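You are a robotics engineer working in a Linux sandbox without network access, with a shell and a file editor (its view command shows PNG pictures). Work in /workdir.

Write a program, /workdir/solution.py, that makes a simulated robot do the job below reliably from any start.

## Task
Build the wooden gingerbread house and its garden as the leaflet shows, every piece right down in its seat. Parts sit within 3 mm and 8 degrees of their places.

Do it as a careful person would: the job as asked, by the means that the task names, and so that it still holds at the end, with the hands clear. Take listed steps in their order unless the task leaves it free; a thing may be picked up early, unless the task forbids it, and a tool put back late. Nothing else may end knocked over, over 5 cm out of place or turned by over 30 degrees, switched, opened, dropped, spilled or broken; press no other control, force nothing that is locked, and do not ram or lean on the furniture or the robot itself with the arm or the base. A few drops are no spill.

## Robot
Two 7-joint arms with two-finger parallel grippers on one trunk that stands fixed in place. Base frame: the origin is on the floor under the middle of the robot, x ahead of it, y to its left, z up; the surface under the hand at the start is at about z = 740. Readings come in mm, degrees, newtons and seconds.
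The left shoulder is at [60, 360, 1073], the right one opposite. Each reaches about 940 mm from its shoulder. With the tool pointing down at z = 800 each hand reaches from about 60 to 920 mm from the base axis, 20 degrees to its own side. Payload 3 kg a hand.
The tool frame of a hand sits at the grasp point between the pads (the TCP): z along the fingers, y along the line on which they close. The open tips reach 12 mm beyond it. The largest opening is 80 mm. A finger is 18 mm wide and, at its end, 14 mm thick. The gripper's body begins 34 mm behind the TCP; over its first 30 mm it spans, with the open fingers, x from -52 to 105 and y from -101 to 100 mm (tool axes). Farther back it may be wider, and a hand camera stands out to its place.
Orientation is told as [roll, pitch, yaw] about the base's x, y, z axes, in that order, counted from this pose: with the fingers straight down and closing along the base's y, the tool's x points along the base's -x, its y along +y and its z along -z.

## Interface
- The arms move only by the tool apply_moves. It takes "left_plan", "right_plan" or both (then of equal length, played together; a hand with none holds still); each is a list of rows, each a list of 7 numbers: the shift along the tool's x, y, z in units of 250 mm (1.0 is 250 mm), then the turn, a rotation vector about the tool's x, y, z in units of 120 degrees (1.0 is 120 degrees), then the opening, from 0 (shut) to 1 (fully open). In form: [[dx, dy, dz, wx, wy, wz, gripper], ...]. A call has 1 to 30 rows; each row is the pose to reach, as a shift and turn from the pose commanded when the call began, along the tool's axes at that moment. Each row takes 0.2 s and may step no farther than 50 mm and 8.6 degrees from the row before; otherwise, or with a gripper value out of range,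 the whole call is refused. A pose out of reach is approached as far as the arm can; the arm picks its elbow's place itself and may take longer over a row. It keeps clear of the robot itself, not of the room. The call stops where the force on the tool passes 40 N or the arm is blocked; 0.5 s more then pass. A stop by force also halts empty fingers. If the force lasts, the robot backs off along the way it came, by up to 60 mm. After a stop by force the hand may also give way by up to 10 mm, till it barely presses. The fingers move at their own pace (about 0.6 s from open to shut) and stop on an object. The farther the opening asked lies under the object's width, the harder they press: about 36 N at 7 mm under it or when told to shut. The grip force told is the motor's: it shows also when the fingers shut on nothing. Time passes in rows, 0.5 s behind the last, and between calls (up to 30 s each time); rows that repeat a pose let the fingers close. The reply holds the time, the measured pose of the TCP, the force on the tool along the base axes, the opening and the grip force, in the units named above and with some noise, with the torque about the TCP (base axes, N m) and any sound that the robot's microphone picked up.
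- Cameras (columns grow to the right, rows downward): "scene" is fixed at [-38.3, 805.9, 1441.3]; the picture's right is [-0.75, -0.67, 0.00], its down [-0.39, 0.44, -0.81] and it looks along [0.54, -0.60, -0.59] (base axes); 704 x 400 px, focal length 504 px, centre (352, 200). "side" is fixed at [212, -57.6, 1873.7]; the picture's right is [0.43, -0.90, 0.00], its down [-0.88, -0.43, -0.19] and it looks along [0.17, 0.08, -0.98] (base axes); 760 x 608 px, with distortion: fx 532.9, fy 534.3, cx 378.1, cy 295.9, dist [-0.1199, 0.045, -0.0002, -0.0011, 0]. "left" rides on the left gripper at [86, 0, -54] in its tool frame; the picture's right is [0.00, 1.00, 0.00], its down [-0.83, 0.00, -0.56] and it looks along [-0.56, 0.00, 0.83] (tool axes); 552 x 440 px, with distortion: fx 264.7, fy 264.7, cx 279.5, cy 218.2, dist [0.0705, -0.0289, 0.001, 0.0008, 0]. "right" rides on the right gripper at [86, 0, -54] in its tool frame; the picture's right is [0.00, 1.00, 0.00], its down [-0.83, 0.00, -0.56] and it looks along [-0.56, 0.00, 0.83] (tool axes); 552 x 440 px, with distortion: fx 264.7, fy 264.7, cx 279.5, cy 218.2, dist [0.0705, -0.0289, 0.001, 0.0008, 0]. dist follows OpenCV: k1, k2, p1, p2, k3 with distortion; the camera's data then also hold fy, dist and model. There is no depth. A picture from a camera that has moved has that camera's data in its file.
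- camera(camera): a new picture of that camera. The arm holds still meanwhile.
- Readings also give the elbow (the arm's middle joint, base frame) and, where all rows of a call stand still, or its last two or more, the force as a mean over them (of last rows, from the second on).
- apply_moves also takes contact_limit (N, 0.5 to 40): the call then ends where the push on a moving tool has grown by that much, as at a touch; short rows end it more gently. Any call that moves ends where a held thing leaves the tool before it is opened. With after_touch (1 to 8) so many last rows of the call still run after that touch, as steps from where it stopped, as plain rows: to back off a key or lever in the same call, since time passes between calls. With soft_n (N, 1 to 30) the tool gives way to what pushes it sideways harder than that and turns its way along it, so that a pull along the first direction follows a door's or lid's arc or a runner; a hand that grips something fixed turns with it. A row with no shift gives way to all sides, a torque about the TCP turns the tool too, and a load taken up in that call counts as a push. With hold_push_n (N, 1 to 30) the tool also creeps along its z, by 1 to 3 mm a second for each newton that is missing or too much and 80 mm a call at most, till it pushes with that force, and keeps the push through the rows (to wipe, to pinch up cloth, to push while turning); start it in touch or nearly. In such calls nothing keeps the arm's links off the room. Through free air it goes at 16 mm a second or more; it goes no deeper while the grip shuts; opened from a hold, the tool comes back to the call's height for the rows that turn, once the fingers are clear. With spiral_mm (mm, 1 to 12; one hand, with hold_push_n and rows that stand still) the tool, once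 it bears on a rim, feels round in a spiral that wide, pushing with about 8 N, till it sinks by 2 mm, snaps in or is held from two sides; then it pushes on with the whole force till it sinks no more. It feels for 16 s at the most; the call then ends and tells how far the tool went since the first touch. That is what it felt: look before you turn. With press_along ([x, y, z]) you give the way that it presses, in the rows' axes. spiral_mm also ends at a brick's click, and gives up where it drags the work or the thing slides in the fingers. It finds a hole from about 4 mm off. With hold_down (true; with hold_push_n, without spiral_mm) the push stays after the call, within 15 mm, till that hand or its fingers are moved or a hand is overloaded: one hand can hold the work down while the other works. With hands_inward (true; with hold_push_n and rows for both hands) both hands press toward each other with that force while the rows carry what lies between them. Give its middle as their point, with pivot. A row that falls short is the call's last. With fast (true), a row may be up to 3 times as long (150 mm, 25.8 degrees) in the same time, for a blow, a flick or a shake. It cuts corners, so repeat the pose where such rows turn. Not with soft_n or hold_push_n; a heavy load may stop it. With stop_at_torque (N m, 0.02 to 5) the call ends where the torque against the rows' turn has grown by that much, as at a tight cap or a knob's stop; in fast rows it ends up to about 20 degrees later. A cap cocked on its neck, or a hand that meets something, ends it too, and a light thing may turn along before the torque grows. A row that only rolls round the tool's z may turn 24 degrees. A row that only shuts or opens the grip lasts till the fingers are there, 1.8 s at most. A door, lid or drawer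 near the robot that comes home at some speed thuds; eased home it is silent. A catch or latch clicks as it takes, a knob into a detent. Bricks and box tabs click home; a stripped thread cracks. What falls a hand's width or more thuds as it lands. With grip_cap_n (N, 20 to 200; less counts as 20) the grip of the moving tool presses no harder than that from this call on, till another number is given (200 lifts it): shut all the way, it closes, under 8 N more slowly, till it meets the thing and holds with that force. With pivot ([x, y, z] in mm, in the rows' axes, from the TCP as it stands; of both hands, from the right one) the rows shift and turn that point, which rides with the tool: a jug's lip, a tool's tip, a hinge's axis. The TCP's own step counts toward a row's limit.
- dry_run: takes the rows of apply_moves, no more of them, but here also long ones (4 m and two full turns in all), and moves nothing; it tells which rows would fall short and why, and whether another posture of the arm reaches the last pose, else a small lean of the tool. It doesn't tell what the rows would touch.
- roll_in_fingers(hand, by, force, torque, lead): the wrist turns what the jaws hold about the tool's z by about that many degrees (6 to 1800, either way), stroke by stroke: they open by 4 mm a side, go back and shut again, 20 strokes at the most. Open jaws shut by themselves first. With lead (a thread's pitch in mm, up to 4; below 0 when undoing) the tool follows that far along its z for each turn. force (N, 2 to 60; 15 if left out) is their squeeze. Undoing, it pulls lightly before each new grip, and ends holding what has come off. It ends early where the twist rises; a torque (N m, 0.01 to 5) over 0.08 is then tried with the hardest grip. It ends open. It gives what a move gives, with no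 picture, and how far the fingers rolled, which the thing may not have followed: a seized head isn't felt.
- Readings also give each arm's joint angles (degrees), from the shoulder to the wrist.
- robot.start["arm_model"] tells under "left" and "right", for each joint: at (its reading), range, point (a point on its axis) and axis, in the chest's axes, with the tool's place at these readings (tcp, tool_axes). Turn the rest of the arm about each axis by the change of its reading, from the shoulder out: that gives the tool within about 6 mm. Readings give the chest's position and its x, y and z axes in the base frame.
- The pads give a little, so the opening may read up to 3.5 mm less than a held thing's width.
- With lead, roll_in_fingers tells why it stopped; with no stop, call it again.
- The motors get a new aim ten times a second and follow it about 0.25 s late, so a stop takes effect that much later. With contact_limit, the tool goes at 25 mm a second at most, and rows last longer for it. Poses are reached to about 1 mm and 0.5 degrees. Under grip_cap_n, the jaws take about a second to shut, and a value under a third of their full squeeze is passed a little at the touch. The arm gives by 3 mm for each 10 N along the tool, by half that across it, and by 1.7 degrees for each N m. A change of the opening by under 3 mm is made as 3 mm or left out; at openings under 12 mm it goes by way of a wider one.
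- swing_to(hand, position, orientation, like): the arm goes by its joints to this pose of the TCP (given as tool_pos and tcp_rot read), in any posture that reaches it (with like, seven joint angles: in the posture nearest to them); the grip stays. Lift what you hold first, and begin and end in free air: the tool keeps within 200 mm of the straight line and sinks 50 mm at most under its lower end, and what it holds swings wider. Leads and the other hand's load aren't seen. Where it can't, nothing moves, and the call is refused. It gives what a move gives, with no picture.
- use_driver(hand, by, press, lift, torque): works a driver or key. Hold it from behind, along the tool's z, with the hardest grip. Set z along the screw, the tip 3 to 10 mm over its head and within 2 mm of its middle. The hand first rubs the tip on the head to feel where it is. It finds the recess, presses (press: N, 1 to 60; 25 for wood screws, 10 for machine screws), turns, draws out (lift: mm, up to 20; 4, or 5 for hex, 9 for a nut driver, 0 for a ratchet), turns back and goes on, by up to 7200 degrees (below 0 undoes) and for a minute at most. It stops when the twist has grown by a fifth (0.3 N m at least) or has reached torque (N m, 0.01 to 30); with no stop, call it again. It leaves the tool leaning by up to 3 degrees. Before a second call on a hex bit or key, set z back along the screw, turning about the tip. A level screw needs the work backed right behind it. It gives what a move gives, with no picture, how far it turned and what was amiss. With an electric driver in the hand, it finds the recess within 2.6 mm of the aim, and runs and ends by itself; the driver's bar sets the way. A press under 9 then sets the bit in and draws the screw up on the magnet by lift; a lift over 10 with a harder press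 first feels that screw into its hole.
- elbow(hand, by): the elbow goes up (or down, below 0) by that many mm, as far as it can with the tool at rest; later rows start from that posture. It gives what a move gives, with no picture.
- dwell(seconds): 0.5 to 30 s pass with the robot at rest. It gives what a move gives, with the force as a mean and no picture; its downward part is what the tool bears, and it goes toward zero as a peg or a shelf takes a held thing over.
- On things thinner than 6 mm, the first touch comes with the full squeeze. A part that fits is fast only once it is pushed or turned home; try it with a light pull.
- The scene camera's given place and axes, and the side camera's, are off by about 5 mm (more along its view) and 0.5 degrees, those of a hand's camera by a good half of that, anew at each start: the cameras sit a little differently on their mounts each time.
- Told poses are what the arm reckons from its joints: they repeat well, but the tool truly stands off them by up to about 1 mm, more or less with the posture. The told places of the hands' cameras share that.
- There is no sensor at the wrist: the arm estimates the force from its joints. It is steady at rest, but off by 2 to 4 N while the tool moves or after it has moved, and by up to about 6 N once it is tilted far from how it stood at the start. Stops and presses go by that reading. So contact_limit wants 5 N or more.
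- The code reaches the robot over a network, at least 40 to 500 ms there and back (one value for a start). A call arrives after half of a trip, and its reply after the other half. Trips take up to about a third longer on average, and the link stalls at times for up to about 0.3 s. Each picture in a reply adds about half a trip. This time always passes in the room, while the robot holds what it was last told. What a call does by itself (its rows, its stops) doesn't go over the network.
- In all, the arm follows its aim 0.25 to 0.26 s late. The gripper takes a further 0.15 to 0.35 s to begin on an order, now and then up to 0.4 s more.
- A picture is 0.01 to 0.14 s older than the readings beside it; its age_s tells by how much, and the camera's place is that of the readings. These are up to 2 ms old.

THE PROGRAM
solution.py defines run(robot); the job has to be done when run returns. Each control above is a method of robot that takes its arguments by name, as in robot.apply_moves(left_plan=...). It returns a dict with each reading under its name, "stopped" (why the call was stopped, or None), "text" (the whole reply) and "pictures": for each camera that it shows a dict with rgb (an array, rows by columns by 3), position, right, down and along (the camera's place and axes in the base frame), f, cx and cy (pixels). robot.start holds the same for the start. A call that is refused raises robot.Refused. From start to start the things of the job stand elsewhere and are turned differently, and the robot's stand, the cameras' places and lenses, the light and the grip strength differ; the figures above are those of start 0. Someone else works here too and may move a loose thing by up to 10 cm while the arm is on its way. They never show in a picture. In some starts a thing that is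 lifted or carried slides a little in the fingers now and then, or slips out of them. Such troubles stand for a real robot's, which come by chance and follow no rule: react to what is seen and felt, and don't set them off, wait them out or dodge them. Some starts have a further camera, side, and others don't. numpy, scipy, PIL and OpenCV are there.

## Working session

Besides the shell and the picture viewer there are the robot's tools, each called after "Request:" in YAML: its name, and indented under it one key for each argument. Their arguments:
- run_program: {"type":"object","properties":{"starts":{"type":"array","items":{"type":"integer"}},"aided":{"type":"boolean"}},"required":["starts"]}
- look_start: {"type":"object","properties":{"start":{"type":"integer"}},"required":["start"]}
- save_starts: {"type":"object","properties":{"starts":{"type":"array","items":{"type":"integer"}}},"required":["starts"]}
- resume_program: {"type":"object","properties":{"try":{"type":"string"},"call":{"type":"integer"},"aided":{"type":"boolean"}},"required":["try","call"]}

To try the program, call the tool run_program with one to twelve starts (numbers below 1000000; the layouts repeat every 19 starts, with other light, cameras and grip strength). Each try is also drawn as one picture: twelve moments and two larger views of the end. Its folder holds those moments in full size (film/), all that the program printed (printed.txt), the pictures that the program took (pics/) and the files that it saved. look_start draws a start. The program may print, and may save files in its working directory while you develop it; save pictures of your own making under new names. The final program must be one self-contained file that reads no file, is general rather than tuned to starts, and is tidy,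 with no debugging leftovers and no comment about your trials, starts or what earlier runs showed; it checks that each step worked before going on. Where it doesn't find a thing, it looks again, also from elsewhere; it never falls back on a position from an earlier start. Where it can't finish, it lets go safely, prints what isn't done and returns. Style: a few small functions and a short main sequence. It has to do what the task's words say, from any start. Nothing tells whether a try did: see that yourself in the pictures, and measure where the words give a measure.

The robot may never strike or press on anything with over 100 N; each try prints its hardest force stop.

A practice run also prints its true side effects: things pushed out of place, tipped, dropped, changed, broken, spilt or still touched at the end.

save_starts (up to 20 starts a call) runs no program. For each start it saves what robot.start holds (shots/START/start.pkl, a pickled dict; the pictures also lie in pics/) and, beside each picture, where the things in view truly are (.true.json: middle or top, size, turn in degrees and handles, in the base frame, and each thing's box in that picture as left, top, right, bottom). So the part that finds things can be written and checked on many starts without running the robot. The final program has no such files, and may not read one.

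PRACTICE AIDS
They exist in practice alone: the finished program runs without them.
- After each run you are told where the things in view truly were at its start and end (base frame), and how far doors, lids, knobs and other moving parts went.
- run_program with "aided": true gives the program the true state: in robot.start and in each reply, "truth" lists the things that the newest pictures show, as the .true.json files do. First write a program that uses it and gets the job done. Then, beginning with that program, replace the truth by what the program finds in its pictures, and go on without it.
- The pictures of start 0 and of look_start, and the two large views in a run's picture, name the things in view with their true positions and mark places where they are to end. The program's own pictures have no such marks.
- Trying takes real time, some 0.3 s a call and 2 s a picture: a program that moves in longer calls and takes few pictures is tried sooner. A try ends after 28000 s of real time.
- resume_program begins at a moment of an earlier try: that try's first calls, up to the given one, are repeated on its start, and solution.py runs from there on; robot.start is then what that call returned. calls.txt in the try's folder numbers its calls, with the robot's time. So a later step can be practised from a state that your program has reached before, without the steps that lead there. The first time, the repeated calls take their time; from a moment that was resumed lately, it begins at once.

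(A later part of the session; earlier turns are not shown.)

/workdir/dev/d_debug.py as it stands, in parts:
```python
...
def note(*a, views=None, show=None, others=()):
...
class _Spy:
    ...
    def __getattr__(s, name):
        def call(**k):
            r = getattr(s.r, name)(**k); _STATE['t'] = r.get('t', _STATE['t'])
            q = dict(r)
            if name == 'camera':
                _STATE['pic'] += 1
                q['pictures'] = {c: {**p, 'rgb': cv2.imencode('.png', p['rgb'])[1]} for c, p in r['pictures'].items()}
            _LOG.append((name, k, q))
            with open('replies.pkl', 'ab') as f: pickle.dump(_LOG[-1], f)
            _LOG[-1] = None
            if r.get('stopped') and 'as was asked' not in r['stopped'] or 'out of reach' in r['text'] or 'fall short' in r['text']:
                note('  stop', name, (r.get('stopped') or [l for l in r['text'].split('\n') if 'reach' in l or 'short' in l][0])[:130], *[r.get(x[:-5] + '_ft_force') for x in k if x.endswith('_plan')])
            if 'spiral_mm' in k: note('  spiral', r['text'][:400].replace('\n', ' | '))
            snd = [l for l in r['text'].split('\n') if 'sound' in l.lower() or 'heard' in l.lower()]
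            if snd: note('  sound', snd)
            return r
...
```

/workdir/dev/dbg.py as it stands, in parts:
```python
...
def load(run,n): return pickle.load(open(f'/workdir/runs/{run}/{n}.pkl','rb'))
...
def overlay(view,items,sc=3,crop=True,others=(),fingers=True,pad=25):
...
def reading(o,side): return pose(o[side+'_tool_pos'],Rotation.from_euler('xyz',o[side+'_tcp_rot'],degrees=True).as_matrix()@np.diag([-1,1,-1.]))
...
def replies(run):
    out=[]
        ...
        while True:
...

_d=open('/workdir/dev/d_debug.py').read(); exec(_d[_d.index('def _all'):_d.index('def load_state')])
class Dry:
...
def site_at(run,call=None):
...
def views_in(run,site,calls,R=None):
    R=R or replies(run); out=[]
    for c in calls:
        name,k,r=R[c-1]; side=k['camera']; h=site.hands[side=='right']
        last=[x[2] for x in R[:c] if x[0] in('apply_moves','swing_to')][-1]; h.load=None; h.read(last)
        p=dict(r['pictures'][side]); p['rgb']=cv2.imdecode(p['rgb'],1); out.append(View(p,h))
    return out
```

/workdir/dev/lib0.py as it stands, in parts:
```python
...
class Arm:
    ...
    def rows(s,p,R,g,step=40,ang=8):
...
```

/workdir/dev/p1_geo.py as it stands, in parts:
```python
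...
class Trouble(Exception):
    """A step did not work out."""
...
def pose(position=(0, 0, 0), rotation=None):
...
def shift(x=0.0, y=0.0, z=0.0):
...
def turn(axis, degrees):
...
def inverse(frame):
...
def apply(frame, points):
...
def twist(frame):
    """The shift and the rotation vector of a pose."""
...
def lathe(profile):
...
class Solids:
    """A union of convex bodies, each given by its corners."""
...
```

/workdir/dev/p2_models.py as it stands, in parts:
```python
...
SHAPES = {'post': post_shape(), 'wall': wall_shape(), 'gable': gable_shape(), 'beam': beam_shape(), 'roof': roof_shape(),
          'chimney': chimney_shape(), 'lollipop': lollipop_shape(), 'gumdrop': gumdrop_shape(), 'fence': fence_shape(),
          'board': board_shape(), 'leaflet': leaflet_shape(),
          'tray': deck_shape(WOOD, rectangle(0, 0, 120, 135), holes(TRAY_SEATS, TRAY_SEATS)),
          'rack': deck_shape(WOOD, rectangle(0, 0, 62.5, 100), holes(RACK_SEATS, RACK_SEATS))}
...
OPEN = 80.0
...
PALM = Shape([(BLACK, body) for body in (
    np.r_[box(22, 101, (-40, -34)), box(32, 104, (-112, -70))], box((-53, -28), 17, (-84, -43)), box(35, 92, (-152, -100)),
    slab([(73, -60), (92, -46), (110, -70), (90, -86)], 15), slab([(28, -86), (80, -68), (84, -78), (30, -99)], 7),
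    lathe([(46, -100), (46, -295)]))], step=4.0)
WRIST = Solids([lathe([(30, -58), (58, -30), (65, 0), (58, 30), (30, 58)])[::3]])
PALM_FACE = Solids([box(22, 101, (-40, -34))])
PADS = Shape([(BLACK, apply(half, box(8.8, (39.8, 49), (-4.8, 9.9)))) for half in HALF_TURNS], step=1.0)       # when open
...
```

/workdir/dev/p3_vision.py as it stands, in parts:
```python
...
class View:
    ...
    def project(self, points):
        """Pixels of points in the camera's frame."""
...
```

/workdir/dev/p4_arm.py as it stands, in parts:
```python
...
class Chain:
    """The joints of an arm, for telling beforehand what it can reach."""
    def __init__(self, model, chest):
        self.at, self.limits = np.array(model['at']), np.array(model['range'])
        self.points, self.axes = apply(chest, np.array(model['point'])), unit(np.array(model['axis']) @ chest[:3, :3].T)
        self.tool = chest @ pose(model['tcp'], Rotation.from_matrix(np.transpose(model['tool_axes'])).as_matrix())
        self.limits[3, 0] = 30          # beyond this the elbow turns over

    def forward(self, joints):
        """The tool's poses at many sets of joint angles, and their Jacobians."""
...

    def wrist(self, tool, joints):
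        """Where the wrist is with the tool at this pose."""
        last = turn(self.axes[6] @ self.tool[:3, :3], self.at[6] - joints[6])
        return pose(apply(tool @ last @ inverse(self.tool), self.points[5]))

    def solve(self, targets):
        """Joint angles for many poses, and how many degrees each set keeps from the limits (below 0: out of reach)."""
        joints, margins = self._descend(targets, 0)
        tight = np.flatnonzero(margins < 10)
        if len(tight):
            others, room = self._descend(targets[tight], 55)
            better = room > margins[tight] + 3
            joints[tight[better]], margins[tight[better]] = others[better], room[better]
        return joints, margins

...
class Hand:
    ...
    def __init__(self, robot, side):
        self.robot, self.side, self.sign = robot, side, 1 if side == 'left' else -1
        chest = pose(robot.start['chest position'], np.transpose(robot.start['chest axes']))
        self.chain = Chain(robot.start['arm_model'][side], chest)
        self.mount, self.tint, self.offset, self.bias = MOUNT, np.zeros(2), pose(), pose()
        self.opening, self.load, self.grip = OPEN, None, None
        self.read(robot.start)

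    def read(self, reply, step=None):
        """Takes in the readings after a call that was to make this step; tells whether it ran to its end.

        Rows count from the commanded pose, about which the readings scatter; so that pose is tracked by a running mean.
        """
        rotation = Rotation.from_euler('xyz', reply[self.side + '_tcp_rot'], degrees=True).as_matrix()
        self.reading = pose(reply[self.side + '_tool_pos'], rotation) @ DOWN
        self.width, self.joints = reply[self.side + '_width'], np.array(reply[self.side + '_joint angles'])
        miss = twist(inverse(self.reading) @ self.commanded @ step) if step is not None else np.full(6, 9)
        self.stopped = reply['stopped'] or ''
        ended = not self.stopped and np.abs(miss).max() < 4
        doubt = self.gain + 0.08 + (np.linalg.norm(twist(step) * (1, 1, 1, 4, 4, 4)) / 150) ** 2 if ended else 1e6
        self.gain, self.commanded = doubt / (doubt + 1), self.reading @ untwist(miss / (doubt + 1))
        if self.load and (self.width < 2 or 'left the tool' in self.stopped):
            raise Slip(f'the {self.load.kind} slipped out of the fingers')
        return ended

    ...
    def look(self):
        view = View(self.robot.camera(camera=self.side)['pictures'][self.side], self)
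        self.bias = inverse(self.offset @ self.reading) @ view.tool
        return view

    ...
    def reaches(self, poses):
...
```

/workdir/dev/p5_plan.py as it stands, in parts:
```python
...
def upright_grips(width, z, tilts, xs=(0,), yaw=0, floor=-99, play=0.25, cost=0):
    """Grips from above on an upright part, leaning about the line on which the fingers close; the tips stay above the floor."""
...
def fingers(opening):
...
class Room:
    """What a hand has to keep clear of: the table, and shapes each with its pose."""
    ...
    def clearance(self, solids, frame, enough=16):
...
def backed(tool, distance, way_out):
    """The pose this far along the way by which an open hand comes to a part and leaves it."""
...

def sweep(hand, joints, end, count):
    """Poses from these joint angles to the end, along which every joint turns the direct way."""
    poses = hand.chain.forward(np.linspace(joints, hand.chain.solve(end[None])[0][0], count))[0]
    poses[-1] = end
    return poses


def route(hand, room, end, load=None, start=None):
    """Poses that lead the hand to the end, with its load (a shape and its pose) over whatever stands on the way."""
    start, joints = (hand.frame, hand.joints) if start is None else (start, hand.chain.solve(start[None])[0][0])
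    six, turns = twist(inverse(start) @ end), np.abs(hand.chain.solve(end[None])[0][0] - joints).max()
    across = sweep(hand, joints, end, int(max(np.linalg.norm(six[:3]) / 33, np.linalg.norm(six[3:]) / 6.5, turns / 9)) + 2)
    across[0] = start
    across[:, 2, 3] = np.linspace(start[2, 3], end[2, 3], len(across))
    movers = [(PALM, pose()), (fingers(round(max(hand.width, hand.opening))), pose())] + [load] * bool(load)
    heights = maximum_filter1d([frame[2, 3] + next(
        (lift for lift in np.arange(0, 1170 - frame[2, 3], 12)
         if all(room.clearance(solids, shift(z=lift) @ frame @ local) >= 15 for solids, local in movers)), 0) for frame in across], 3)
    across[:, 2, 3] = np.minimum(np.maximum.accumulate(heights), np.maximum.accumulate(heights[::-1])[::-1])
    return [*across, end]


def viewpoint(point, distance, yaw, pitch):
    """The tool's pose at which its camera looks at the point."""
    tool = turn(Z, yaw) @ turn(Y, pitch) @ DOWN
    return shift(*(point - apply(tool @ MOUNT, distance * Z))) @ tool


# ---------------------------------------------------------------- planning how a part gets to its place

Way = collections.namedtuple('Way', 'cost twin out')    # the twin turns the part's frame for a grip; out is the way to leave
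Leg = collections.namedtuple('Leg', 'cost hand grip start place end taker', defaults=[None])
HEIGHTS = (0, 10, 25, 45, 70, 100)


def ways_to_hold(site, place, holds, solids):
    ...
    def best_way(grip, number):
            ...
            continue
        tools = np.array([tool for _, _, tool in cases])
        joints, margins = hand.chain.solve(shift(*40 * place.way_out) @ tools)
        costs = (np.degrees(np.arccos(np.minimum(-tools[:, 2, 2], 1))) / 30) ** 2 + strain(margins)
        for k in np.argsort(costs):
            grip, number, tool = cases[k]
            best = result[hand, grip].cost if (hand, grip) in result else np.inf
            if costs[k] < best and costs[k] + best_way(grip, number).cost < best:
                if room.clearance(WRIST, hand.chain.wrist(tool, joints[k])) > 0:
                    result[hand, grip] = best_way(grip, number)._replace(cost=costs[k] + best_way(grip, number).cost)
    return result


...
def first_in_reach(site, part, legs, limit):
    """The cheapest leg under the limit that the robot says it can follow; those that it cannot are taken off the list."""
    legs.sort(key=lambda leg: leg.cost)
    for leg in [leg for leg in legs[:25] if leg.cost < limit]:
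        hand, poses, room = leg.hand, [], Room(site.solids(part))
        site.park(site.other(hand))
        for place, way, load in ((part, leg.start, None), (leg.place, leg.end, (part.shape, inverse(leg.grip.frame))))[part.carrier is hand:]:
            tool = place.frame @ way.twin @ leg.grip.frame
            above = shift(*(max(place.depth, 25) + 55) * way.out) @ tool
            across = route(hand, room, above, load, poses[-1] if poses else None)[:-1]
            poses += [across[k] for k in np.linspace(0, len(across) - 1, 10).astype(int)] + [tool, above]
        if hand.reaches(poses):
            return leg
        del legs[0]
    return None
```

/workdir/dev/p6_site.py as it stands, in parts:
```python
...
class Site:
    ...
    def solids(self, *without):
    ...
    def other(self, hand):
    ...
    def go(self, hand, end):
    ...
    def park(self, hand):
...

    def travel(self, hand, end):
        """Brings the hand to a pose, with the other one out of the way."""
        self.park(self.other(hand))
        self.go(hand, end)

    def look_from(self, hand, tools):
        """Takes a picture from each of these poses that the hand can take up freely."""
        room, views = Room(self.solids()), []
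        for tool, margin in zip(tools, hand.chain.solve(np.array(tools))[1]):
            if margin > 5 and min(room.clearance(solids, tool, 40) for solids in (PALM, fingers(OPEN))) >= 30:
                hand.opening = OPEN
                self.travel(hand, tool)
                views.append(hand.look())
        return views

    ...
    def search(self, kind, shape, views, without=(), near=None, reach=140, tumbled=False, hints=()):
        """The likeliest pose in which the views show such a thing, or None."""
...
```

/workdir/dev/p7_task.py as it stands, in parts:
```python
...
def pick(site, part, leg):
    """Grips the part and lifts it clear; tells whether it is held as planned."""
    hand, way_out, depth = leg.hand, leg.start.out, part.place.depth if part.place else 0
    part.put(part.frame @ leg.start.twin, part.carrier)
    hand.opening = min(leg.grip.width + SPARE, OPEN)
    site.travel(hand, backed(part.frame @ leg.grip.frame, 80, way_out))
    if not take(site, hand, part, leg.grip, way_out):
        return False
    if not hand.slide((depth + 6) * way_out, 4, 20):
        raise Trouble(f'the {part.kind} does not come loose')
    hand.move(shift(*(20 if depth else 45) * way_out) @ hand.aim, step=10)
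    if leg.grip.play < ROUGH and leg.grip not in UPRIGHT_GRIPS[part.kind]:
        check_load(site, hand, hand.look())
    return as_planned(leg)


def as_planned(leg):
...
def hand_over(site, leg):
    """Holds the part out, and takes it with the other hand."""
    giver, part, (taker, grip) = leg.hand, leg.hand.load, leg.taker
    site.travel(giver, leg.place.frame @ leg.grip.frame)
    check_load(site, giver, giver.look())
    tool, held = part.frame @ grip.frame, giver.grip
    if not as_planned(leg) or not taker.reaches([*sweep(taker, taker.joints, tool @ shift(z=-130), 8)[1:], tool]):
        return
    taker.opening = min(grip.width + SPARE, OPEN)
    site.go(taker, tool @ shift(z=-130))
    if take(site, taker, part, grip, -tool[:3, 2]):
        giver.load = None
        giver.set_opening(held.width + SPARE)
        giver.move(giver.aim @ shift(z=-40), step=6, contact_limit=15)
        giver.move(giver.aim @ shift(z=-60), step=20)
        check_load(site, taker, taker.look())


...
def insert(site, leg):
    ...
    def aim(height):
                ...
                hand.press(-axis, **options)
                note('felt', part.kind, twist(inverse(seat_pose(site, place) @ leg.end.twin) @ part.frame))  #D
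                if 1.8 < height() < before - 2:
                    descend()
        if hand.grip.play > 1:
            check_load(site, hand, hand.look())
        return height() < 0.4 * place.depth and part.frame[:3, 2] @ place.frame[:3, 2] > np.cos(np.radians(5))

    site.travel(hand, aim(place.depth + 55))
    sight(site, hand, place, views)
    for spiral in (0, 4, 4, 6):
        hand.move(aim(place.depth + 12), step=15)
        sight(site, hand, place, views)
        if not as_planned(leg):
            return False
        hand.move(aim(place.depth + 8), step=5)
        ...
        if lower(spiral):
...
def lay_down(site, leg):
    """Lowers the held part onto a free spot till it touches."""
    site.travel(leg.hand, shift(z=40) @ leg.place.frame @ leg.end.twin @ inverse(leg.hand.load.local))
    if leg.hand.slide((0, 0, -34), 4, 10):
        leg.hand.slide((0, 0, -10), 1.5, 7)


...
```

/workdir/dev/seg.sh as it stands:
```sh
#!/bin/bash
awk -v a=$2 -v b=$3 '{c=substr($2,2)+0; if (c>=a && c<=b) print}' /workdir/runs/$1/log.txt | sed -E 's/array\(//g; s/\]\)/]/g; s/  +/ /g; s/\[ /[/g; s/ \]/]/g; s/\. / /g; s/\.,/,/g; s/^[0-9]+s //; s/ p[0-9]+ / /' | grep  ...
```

View /tmp/m.png

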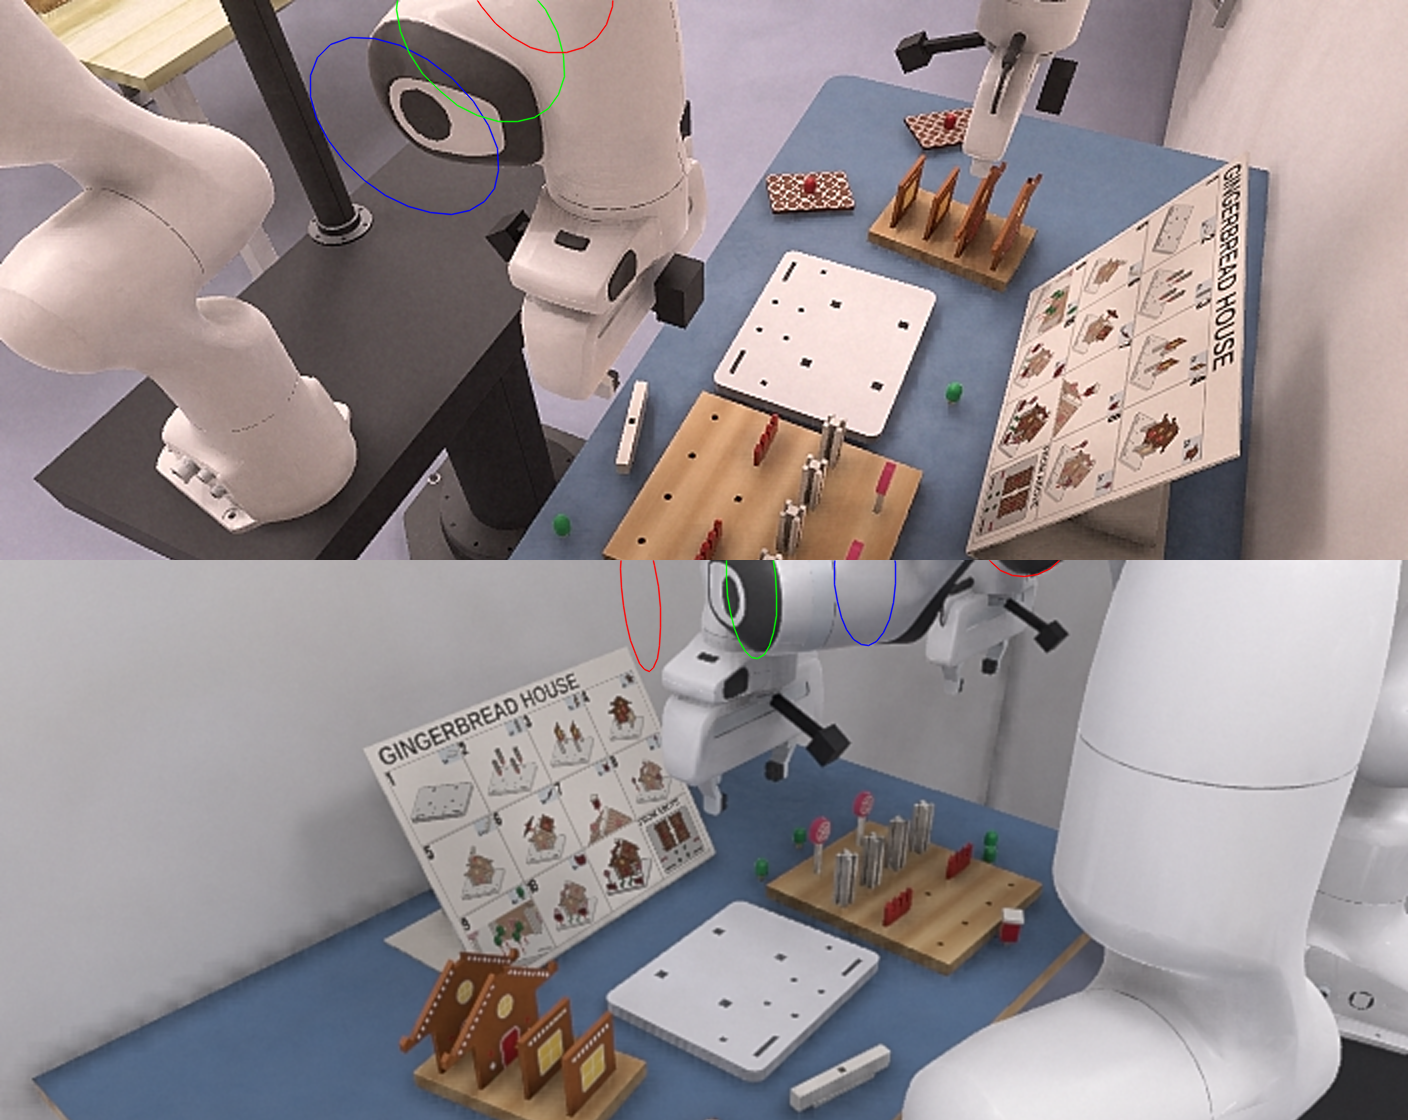

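```bash
cd /workdir/dev; ls ../runs/015_start12/film ../runs/015_start11/film | head -30; python - <<'E'
import re
s=open('p2_models.py').read()
s=s.replace('''WRIST = Solids([lathe([(30, -58), (58, -30), (65, 0), (58, 30), (30, 58)])[::3]])
''','''WRIST = Solids([lathe([(42, -50), (55, -35), (55, 45)])[::2],      # z runs along the wrist's hinge, x toward the elbow
                np.r_[lathe([(55, 40), (55, 105), (42, 132)])[::2], apply(turn(Y, 90), lathe([(57, 250)]))[::2]]])
''')
open('p2_models.py','w').write(s)
s=open('p4_arm.py').read()
a=s.index("    def wrist(self"); b=s.index("    def solve(self")
s=s[:a]+'''    def wrist(self, tool, joints):
        """The pose of the forearm's end with the tool at this pose."""
        for k in (6, 5):
            tool = tool @ inverse(self.tool) @ shift(*self.points[k]) @ turn(self.axes[k], self.at[k] - joints[k]) \\
                @ shift(*-self.points[k]) @ self.tool
        return tool @ inverse(self.tool) @ self.forearm

'''+s[b:]
s=s.replace('''        self.limits[3, 0] = 30 ''','''        back, inward = -self.axes[0, 2] * self.axes[4], self.axes[0, 2] * self.axes[5]
        self.forearm = pose(self.points[5], Rotation.align_vectors([back, inward], [X, Z])[0].as_matrix())
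        self.limits[3, 0] = 30 ''')
open('p4_arm.py','w').write(s)
E
cat > t42.py <<'E'
from dbg import *
import glob
ims=[]
for run,side,ts in (('015_start12','right',(917,1083)),('015_start11','left',None)):
    st=pickle.load(open(f'../runs/{run}/start.pkl','rb')); chest=pose(st['chest position'],np.transpose(st['chest axes'])); p=st['pictures']['scene']
    R=[r for n,k,r in replies(run) if 't' in r and side+'_joint angles' in r]; T=np.array([r['t'] for r in R])
    fs=sorted(glob.glob(f'../runs/{run}/film/*')); 
    cand=[]
    for f in fs:
        import re
        m=re.search(r'(\d+)s',f.split('/')[-1]); 
        if not m: continue
        t=float(m[1]); k=np.searchsorted(T,t)
        if 0<k<len(R): 
            d=max(np.abs(np.subtract(R[k][s+'_joint angles'],R[k-1][s+'_joint angles'])).max() for s in('left','right')); cand.append((d,f,R[k]))
    for d,f,r in sorted(cand,key=lambda c:c[0])[:2]:
        im=cv2.imread(f); sc=im.shape[1]/p['rgb'].shape[1]; print(f,d,im.shape)
        for s in('left','right'):
            ch=Chain(st['arm_model'][s],chest); F=ch.wrist(reading(r,s),np.array(r[s+'_joint angles']))
            for h in WRIST.hulls:
                P=apply(F,h.points)-p['position']; uv=np.c_[P@p['right'],P@p['down']]/(P@p['along'])[:,None]*p['f']+(p['cx'],p['cy'])
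                cv2.polylines(im,[cv2.convexHull((uv*sc).astype(np.int32))],True,(0,0,255),1,cv2.LINE_AA)
        ims.append(cv2.resize(im,(704,400)))
cv2.imwrite('/tmp/m.png',np.vstack([np.hstack(ims[:2]),np.hstack(ims[2:])]))
E
python t42.py
```

```text
../runs/015_start11/film:
00_0s.png
01_33s.png
02_69s.png
03_137s.png
04_191s.png
05_269s.png
06_336s.png
07_468s.png
08_644s.png
09_838s.png
10_930s.png
11_1036s.png

../runs/015_start12/film:
00_0s.png
01_35s.png
02_92s.png
03_161s.png
04_229s.png
05_322s.png
06_499s.png
07_700s.png
08_917s.png
09_1083s.png
10_1295s.png
11_1506s.png
../runs/015_start12/film/05_322s.png 0.19999999999998863 (400, 640, 3)
../runs/015_start12/film/04_229s.png 0.6999999999999957 (400, 640, 3)
../runs/015_start11/film/04_191s.png 0.10000000000000142 (400, 640, 3)
../runs/015_start11/film/05_269s.png 0.3999999999999986 (400, 640, 3)
```

```bash
cd /workdir/dev; python - <<'E'
s=open('t42.py').read()
s=s.replace("im=cv2.imread(f); sc=im.shape[1]/p['rgb'].shape[1]; print(f,d,im.shape)","im=cv2.imread(f); sc=im.shape[0]/p['rgb'].shape[0]; print(f,d,im.shape,p['rgb'].shape); off=(im.shape[1]/2-sc*p['rgb'].shape[1]/2,0)")
s=s.replace("(uv*sc).astype","(uv*sc+off).astype").replace("cv2.resize(im,(704,400))","im")
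open('t42.py','w').write(s)
E
python t42.py
```

```text
../runs/015_start12/film/05_322s.png 0.19999999999998863 (400, 640, 3) (400, 704, 3)
../runs/015_start12/film/04_229s.png 0.6999999999999957 (400, 640, 3) (400, 704, 3)
../runs/015_start11/film/04_191s.png 0.10000000000000142 (400, 640, 3) (400, 704, 3)
../runs/015_start11/film/05_269s.png 0.3999999999999986 (400, 640, 3) (400, 704, 3)
```

View /tmp/m.png

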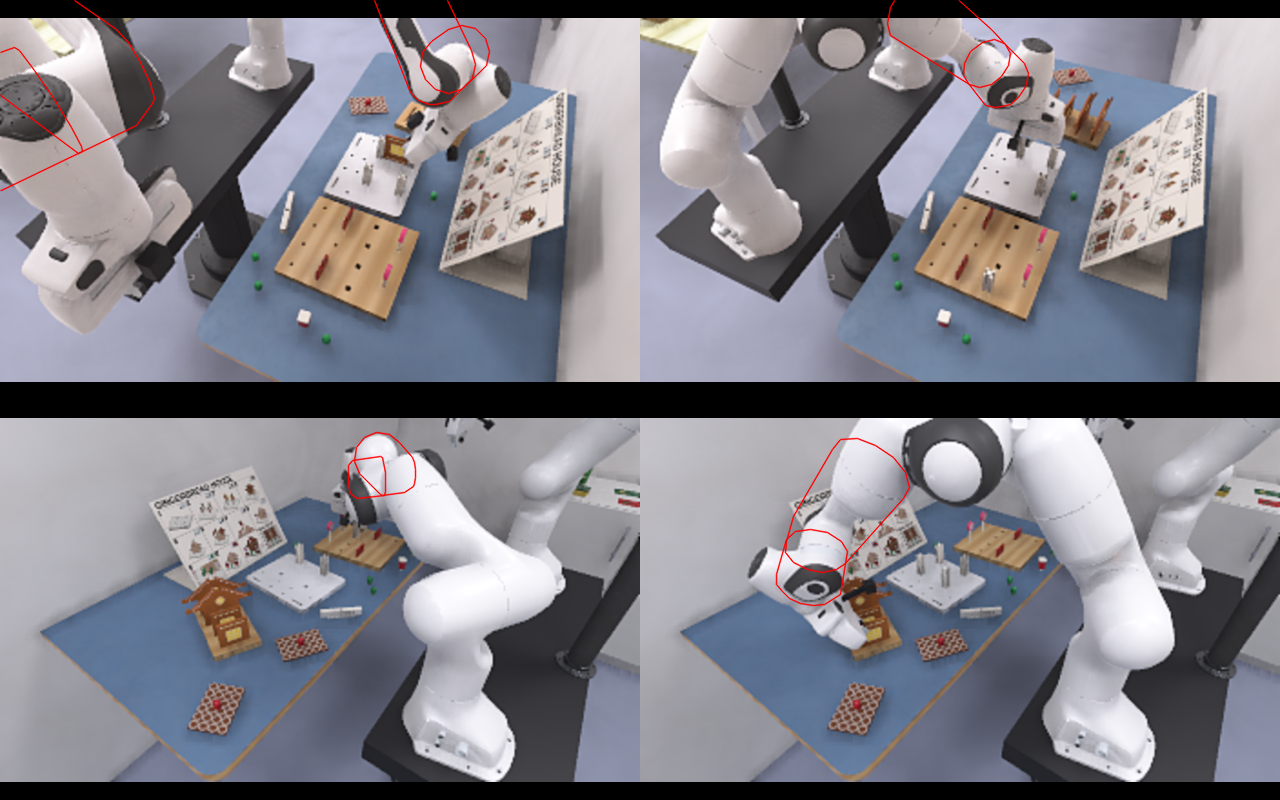

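```bash
cd /workdir/dev; cat > t43.py <<'E'
from dbg import *
import glob
for run in sys.argv[1:]:
    R=replies(run); calls=[int(f[-8:-4]) for f in sorted(glob.glob(f'../runs/{run}/state*.pkl'))]; rows=[]
    for a,b in zip(calls,calls[1:]+[len(R)]):
        site=site_at(run,a); room=Room(site.solids())
        for c in range(a,b):
            name,k,r=R[c]
            if name!='apply_moves': continue
            h=site.hands['right_plan' in k]; T=reading(r,h.side); q=np.array(r[h.side+'_joint angles'])
            if T[2,3]>1000: continue
            F=h.chain.wrist(T,q); q2=h.chain.solve(T[None])[0][0]; F2=h.chain.wrist(T,q2)
            rows.append((c+1,room.clearance(WRIST,F,60),room.clearance(WRIST,F2,60),np.linalg.norm(apply(F,WRIST.corners)-apply(F2,WRIST.corners),axis=1).max(),'leant' in r['text'],h.side[0],q.round(),q2.round()))
    e=np.array([r[3] for r in rows]); print(run,'err pct',np.percentile(e,[50,75,90,99]).round())
    last=-99
    for r in sorted(sorted(rows,key=lambda r:r[1])[:400:3],key=lambda r:r[0]):
        if min(r[1],r[2])<35 and r[0]>last+25: print('  ',r[0],round(r[1],1),round(r[2],1),round(r[3]),*r[4:]); last=r[0]
E
export OMP_NUM_THREADS=1; (python t43.py 015_start12 015_start10 013_start7 >/tmp/a.txt & python t43.py 015_start11 015_start13 013_start9 > /tmp/b.txt; wait); cat /tmp/a.txt /tmp/b.txt
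```

```text
015_start12 err pct [ 24.  45.  63. 135.]
   544 20.1 20.1 1 False r [  31.   61.    0.   62.   -0.   56. -121.] [  31.   61.   -0.   62.   -0.   56. -121.]
   570 -5.6 -5.6 1 True r [  31.   65.    0.   60.   -0.   55. -122.] [  31.   65.   -0.   60.   -0.   55. -122.]
   599 20.6 20.6 6 False r [  30.   61.    2.   62.   -2.   56. -121.] [  31.   61.    0.   62.    0.   56. -122.]
   632 21.1 21.2 4 False r [  30.   62.    2.   62.   -2.   57. -121.] [  31.   61.   -0.   62.   -0.   57. -122.]
   667 -1.3 -1.3 4 False r [  30.   64.    1.   61.   -2.   55. -122.] [  31.   64.   -0.   61.   -0.   55. -122.]
   713 -5.3 -5.3 3 True r [  31.   64.    1.   61.   -1.   54. -123.] [  31.   64.    0.   61.    0.   54. -123.]
015_start10 err pct [ 47.  75. 127. 250.]
   514 60.0 24.8 254 False l [  50.   54.   18.   90. -118.   39.  -50.] [109.  77. -56.  97. -17.  -9. -90.]
013_start7 err pct [ 27.  59.  92. 286.]
015_start11 err pct [ 43.  71.  97. 331.]
   459 60.0 17.2 333 False l [  79.   28.  -25.  145. -137.   40.    2.] [126.  78. -54. 155.   4. -33. -90.]
   528 29.5 28.0 10 False l [ 42.  78. -11.  43. -34.  62. -76.] [ 44.  78. -16.  43. -28.  61. -77.]
015_start13 err pct [ 41.  66. 170. 541.]
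013_start9 err pct [ 54.  90. 111. 186.]
   523 0.8 -2.1 15 False r [22. 72.  7. 48. -7. 60. 13.] [25. 72.  0. 48.  0. 60. 10.]
```

```bash
cd /workdir/dev; python - <<'E'
s=open('p5_plan.py').read()
a=s.index("def sweep("); b=s.index("def viewpoint(")
s=s[:a]+'''def route(hand, room, end, load=None, start=None):
    """Poses that lead the hand to the end, with its load (a shape and its pose) over whatever stands on the way.

    Every joint turns the direct way.
    """
    start, first = (hand.frame, hand.joints) if start is None else (start, hand.chain.solve(start[None])[0][0])
    six, last = twist(inverse(start) @ end), hand.chain.solve(end[None])[0][0]
    count = int(max(np.linalg.norm(six[:3]) / 33, np.linalg.norm(six[3:]) / 6.5, np.abs(last - first).max() / 9)) + 2
    angles = np.linspace(first, last, count)
    across = np.array([start, *hand.chain.forward(angles)[0][1:-1], end])
    across[:, 2, 3] = np.linspace(start[2, 3], end[2, 3], count)
    movers = [(PALM, pose()), (fingers(round(max(hand.width, hand.opening))), pose())] + [load] * bool(load)

    def free_height(tool, joints):
        bodies = [(solids, tool @ local) for solids, local in movers] + [(WRIST, hand.chain.wrist(tool, joints))]
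        return tool[2, 3] + next((lift for lift in np.arange(0, 1170 - tool[2, 3], 12)
                                  if all(room.clearance(solids, shift(z=lift) @ frame) >= 15 for solids, frame in bodies)), 0)

    heights = maximum_filter1d(list(map(free_height, across, angles)), 3)
    across[:, 2, 3] = np.minimum(np.maximum.accumulate(heights), np.maximum.accumulate(heights[::-1])[::-1])
    return [*across, end]


def sampled(poses, count=10):
    return [poses[k] for k in np.linspace(0, len(poses) - 1, count).astype(int)]


'''+s[b:]
s=s.replace('''                if room.clearance(WRIST, hand.chain.wrist(tool, joints[k])) > 0:
                    result[hand, grip] = best_way(grip, number)._replace(cost=costs[k] + best_way(grip, number).cost)
''','''                gap = room.clearance(WRIST, hand.chain.wrist(tool, joints[k]), 40)
                cost = costs[k] + best_way(grip, number).cost + ((40 - gap) / 12) ** 2
                if gap > 4 + site.margin and cost < best:
                    result[hand, grip] = best_way(grip, number)._replace(cost=cost)
''')
s=s.replace('''            across = route(hand, room, above, load, poses[-1] if poses else None)[:-1]
            poses += [across[k] for k in np.linspace(0, len(across) - 1, 10).astype(int)] + [tool, above]
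''','''            poses += sampled(route(hand, room, above, load, poses[-1] if poses else None)[:-1]) + [tool, above]
''')
open('p5_plan.py','w').write(s)
s=open('p7_task.py').read()
s=s.replace('''    if not as_planned(leg) or not taker.reaches([*sweep(taker, taker.joints, tool @ shift(z=-130), 8)[1:], tool]):''','''    if not as_planned(leg) or not taker.reaches([*sampled(route(taker, Room(site.solids()), tool @ shift(z=-130))), tool]):''')
s=s.replace('''    site.travel(hand, backed(part.frame @ leg.grip.frame, 80, way_out))
''','''    site.travel(hand, backed(part.frame @ leg.grip.frame, 80, way_out), part.frame @ leg.grip.frame)
''')
s=s.replace('''    site.travel(hand, aim(place.depth + 55))
''','''    site.travel(hand, aim(place.depth + 55), aim(0))
''')
s=s.replace('''    site.travel(leg.hand, shift(z=40) @ leg.place.frame @ leg.end.twin @ inverse(leg.hand.load.local))
''','''    tool = leg.place.frame @ leg.end.twin @ inverse(leg.hand.load.local)
    site.travel(leg.hand, shift(z=40) @ tool, tool)
''')
open('p7_task.py','w').write(s)
s=open('p6_site.py').read()
s=s.replace('''    def travel(self, hand, end):
        """Brings the hand to a pose, with the other one out of the way."""
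        self.park(self.other(hand))
        self.go(hand, end)
''','''    def travel(self, hand, end, beyond=None):
        """Brings the hand to a pose, with the other one out of the way; checks that the arm has room to go on beyond."""
        self.park(self.other(hand))
        self.go(hand, end)
        if beyond is not None and Room(self.solids(hand)).clearance(WRIST, hand.chain.wrist(beyond, hand.joints)) < 0:
            self.failures += [beyond] * 2
            self.park(hand)
            raise Trouble(f'the {hand.side} forearm has no room')
''')
s=s.replace('''        for tool, margin in zip(tools, hand.chain.solve(np.array(tools))[1]):
            if margin > 5 and min(room.clearance(solids, tool, 40) for solids in (PALM, fingers(OPEN))) >= 30:
''','''        for tool, joints, margin in zip(tools, *hand.chain.solve(np.array(tools))):
            bodies = (PALM, tool), (fingers(OPEN), tool), (WRIST, hand.chain.wrist(tool, joints))
            if margin > 5 and min(room.clearance(*body, 40) for body in bodies) >= 30:
''')
open('p6_site.py','w').write(s)
s=open('p4_arm.py').read()
s=s.replace("""        self.stopped = reply['stopped'] or ''
""","""        self.stopped = reply['stopped'] or 'the arm leant on something' * ('leant on' in reply['text'])
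""")
open('p4_arm.py','w').write(s)
s=open('d_debug.py').read()
s=s.replace("            if snd: note(","            snd += [l for l in r['text'].split('\\n') if 'leant' in l]\n            if snd: note(")
open('d_debug.py','w').write(s)
E
grep -n "'text'" ../runs/015_start12/log.txt | head -2; python -c "
import pickle;st=pickle.load(open('../runs/015_start12/start.pkl','rb'));print(st.keys())"
for r in "10 345 378" "11 337 366" "12 343 373" "12 443 510" "10 435 466" "13 432 462"; do set -- $r; ./seg.sh 015_start$1 $2 $3 "stop|follow|refit" 150 | sed -E 's/\| t: .*the (left|right) tool went/ went/' | cut -c1-130; echo; done
```

```text
dict_keys(['stopped', 'text', 't', 'left_tool_pos', 'left_tcp_rot', 'left_ft_force', 'left_wrist_torque', 'left_width', 'left_grip_force', 'left_joint angles', 'left_elbow', 'right_tool_pos', 'right_tcp_rot', 'right_ft_force', 'right_wrist_torque', 'right_width', 'right_grip_force', 'right_joint angles', 'right_elbow', 'chest position', 'chest axes', 'pictures', 'arm_model'])
c345 LEG chimney right 5.7 24 2 [-6.49 0 29.76 0 -46.08 -0.] goal 
c354 gripped chimney 23.7 [-0.2 -0.48 0.01 0.14 -0.1 0.18] 
c357 load chimney [-0.5 -0.04 1 0.22 -0.54 -0.97] 0.73 [(1.4, 0.73), (2.6, 0.61), (-4.7, 0.49)] #159
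c361 load chimney [-0.21 0 0.24 0.2 -0.69 0.29] 0.78 [(1.5, 0.51), (7.0, 0.44), (-1.5, 0.39)] #160
c363 load chimney [-0.03 -0.04 0.05 -0.22 -0.63 -0.16] 0.81 [(-1.2, 0.5), (1.4, 0.5), (7.0, 0.4)] #163
c366 pushed chimney False [-0.79 -0.52 11.26 -0.32 -0.1 -0.05] 
c367 felt chimney [-0.87 -1 10.96 -0.46 -0.1 -0.09] 
c368 load chimney [-0.02 0.04 -0.02 0.19 -0.05 0.3] 0.8 [(-1.1, 0.52), (1.4, 0.48), (7.0, 0.45)] #166
c371 load chimney [-0.09 -0.02 0.04 -0.47 0.14 -0.52] 0.79 [(1.3, 0.49), (-1.4, 0.47), (6.9, 0.45)] #167
c374 pushed chimney False [-0.03 -0.67 11.35 -0.02 0.08 0.33] 
c375 felt chimney [-0.21 -1.16 11.05 -0.17 0.09 0.29] 
c376 spiral t: 688.9 | left_tool_pos: [398.5, 539.3, 1081.1] | left_tcp_rot: [0.0, -0.1, -0.2] | left_ft_force: [1.5, -0.1, 1.5] |
c376 felt chimney [0.89 -0.15 -0.62 -0.15 0.69 0.29] 
c377 load chimney [-0.25 0.03 0.08 0.03 -1.04 0.8] 0.77 [(1.3, 0.48), (6.8, 0.42), (-1.8, 0.37)] #170

c337 LEG chimney left 0.0 24 0.25 [0 0 30 0 -0 0.] goal 
c346 gripped chimney 23.2 [-0.21 -0.62 -0.81 -0.18 0.31 0.04] 
c350 load chimney [-0.11 0.06 -0.1 -0 -0.59 0.03] 0.73 [(6.9, 0.39), (1.4, 0.37), (4.6, 0.37)] #159
c352 loose [([-0.77, -0.05, 0.17, -0.05, 1.38, 0.03], 0.67)] 0.67 
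c352 load chimney [-0.19 -0.03 0.13 -0 -0.17 0.01] 0.75 [(1.5, 0.42), (6.7, 0.41), (4.1, 0.39)] #162
c355 pushed chimney False [-0.77 -0.22 10.61 -0.12 0.33 -0.11] 
c356 felt chimney [-0.9 0.04 10.31 -0.02 0.73 -0.11] 
c359 loose [([-0.59, -0.01, 0.1 , -0.05, 1.32, -0.01], 0.63)] 0.68 
c359 load chimney [-0.08 -0.01 0.07 -0.03 -0.04 -0.01] 0.76 [(1.5, 0.44), (4.1, 0.43), (6.5, 0.4)] #165
c362 pushed chimney False [-0.34 0.3 10.44 -0.06 -0.26 -0.11] 
c363 felt chimney [-0.71 0.84 10.24 0.04 0.14 -0.11] 
c364 spiral t: 584.7 | left_tool_pos: [620.6, 100.7, 925.5] | left_tcp_rot: [-0.1, 1.0, 174.6] | left_ft_force: [0.9, -0.4, 1.3] |
c364 felt chimney [2.3 -0.03 -1.05 -0.06 -0.06 -0.11] 

c343 LEG chimney right 0.0 24 0.25 [0 0 30 0 -0 0.] goal 
c353 gripped chimney 23.5 [0.13 -0.3 0.08 -0.41 -0.05 0.12] 
c357 load chimney [-0.19 0.12 0.02 -0.01 -0.52 0.06] 0.81 [(6.8, 0.38), (-1.1, 0.36), (1.6, 0.33)] #159
c359 load chimney [-0.1 0 0.13 0.03 -0.23 0.01] 0.77 [(6.7, 0.4), (-0.9, 0.36), (1.5, 0.33)] #162
c362 pushed chimney False [-1.11 -0.04 10.26 0.2 0.45 -0.24] 
c363 felt chimney [-1.56 -0.39 10.16 0.1 0.55 -0.24] 
c366 loose [([-0.08, -0 , 0.04, 0.02, 0.06, 0.02], 0.71)] 0.69 
c366 load chimney [-0.02 -0.02 0.03 -0.02 -0.09 -0.] 0.77 [(6.6, 0.36), (-1.9, 0.36), (4.1, 0.32)] #165
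c369 pushed chimney False [-0.19 0.98 10.21 0.05 0.15 -0.16] 
c370 felt chimney [-0.54 0.73 10.01 -0.05 0.45 -0.26] 
c371 spiral t: 661.0 | left_tool_pos: [400.9, 541.0, 1079.4] | left_tcp_rot: [-0.2, 0.1, 0.0] | left_ft_force: [0.8, -1.1, 0.5] | 
c371 felt chimney [3.85 -0.78 -1.2 0.15 -0.55 -0.16] 

c443 LEG gumdrop left 9.3 18 0.25 [0 0 16.68 0 -37 0.] goal 
c453 gripped gumdrop 16.8 [0.07 -0.09 0.05 -0.19 0.15 0.28] 
c457 loose [([1.61, 0.04, -2.2 , 0.13, 2.19, -0.22], 0.73)] 0.57 
c457 load gumdrop [1.61 0.04 -2.2 0.13 2.19 -0.22] 0.73 [(-1.1, 0.45), (10.0, 0.19), (19.2, 0.16)] #199
c459 load gumdrop [-0.11 0.02 0.13 0.01 -0.02 -0.] 0.72 [(1.0, 0.33), (4.0, 0.28), (13.1, 0.18)] #201
c462 pushed gumdrop False [-0.14 0.07 12.64 -0.06 0.29 -0.15] 
c463 felt gumdrop [-0.1 -0.09 12.53 -0.22 0.09 0.02] 
c466 load gumdrop [-0.06 0.02 0.04 -0.01 0.07 0.01] 0.72 [(3.8, 0.25), (13.4, 0.2), (1.6, 0.19)] #203
c469 pushed gumdrop False [-0.02 -0.33 12.16 0.05 -0.01 -0.13] 
c470 felt gumdrop [-0.03 -0.19 12.15 -0.18 -0.21 -0.12] 
c471 spiral t: 827.5 | left_tool_pos: [507.3, 94.2, 774.2] | left_tcp_rot: [0.3, -38.7, 9.4] | left_ft_force: [3.1, -1.4, 2.1] | l
c471 felt gumdrop [-1.12 0.14 -0.21 0.05 0.49 0.07] 
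c475 left gumdrop 0.78 1 [0.44 0.29 -0 -0.29 0.14 -0.12] 
c478 LEG gumdrop right 10.3 18 0.25 [0 0 16.68 0 -37 0.] goal 
c488 gripped gumdrop 16.8 [-0.06 -0.21 -0.23 0.19 -0.05 0.3] 
c493 loose [([0.26, 0.01, -0.81, -0.06, 2.45, 0.1], 0.76)] 0.59 
c493 load gumdrop [0.26 0.01 -0.81 -0.06 2.45 0.1] 0.76 [(-0.7, 0.48), (3.9, 0.21), (1.6, 0.19)] #210
c495 load gumdrop [-0.03 0.01 0.05 -0 0.05 0.] 0.8 [(4.1, 0.35), (13.4, 0.25), (16.2, 0.23)] #212
c498 pushed gumdrop False [0.34 -0.17 12.42 -0.02 0.06 -0.29] 
c499 felt gumdrop [0.45 -0.04 12.42 0.06 -0.04 -0.33] 
c502 load gumdrop [-0.05 -0.02 0.05 -0.03 0.06 0.02] 0.77 [(3.8, 0.32), (13.4, 0.3), (10.0, 0.24)] #214
c505 pushed gumdrop False [0.2 0.26 12.64 0.02 0.16 0.25] 
c506 felt gumdrop [0.19 0.48 12.54 0.1 0.06 0.22] 
c507 spiral t: 897.9 | left_tool_pos: [400.9, 539.8, 1080.4] | left_tcp_rot: [-0.1, 0.3, 0.1] | left_ft_force: [-1.4, -0.5, -0.4] 
c507 felt gumdrop [-0.79 0.09 -0.06 0.87 0.16 0.15] 

c435 LEG gumdrop left 10.0 18 0.25 [0 0 16.68 0 -37 0.] goal 
c445 gripped gumdrop 16.8 [-0.2 -0.37 -0.46 -0.02 -0.12 0.15] 
c450 loose [([1 , 0 , -1.73, 0.12, 2.41, -0.21], 0.72)] 0.52 
c450 load gumdrop [1 0 -1.73 0.12 2.41 -0.21] 0.72 [(-1.0, 0.56), (10.2, 0.23), (16.0, 0.21)] #200
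c452 load gumdrop [-0.06 -0.02 0.04 0.03 -0.02 -0.02] 0.7 [(4.1, 0.32), (13.3, 0.25), (1.4, 0.19)] #202
c455 pushed gumdrop False [-0.01 0.14 12.55 0.26 0.08 -0.12] 
c456 felt gumdrop [0.08 0.44 12.45 0.26 -0.12 -0.12] 
c459 load gumdrop [-0.11 0.04 -0.05 0.01 -0.15 -0.] 0.77 [(3.8, 0.31), (13.3, 0.26), (6.9, 0.22)] #204
c462 pushed gumdrop False [-0.13 0.01 12.44 0.12 -0.16 -0.18] 
c463 felt gumdrop [-0.19 0.15 12.24 0.19 -0.26 -0.11] 
c464 spiral t: 835.9 | left_tool_pos: [571.1, 135.3, 775.8] | left_tcp_rot: [1.3, -39.4, -84.4] | left_ft_force: [2.3, -2.7, 2.0] 
c464 felt gumdrop [-2.35 0.44 1.86 1.12 0.14 0.04] 

c432 LEG gumdrop right 8.8 18 0.25 [0 0 16.68 0 -37 0.] goal 
c441 gripped gumdrop 16.5 [0.03 -0.33 -0.3 0.02 0.04 -0.21] 
c446 loose [([0.65, 0.05, -1.47, 0.02, 2.33, -0.02], 0.73)] 0.53 
c446 load gumdrop [0.65 0.05 -1.47 0.02 2.33 -0.02] 0.73 [(-0.9, 0.58), (10.3, 0.2), (4.0, 0.19)] #202
c448 load gumdrop [-0.01 0.06 0.07 -0.02 0.04 0.02] 0.75 [(4.0, 0.28), (1.1, 0.27), (6.9, 0.21)] #204
c451 pushed gumdrop False [-1.17 0.16 11.23 0.08 0.13 -0.16] 
c452 felt gumdrop [-1.07 0.14 10.83 0.08 0.13 -0.06] 
c455 load gumdrop [-0.12 0.04 0.03 -0.04 0.18 0.04] 0.78 [(3.8, 0.32), (13.5, 0.24), (1.4, 0.23)] #206
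c458 pushed gumdrop False [0.18 0.06 12.36 -0.25 -0.05 -0.07] 
c459 felt gumdrop [0.41 0.14 12.26 -0.25 -0.15 -0.07] 
c460 spiral t: 728.8 | left_tool_pos: [399.1, 538.9, 1077.7] | left_tcp_rot: [-0.2, -0.1, 0.3] | left_ft_force: [-0.9, 0.2, 0.6] |
c460 felt gumdrop [-1.76 0.05 -0.15 -0.17 -0.35 0.49] 
```

```bash
cd /workdir/dev; cat > t44.py <<'E'
from dbg import *
ims=[]
for run,c,g in (('015_start10',450,-37),('015_start12',457,-37),('015_start13',446,-37)):
    site=site_at(run,c); v=views_in(run,site,[c])[0]
    grip=upright_grips(18,0,(g,),floor=0)[0]; T=v.tool@inverse(grip.frame)
    px=v.project(apply(inverse(v.camera)@T,SHAPES['gumdrop'].corners)); lo=(px.min(0)-14).astype(int); hi=lo+np.array([80,110])
    a=overlay(v,[(SHAPES['gumdrop'],T)],sc=5,crop=False)[::-1,::-1][lo[1]*5:hi[1]*5,lo[0]*5:hi[0]*5][::-1,::-1]
    b=overlay(v,[],sc=5,crop=False)[::-1,::-1][lo[1]*5:hi[1]*5,lo[0]*5:hi[0]*5][::-1,::-1]
    ims.append(np.vstack([a,b]))
cv2.imwrite('/tmp/m.png',np.hstack(ims))
E
python t44.py
```

```text
(no output)
```

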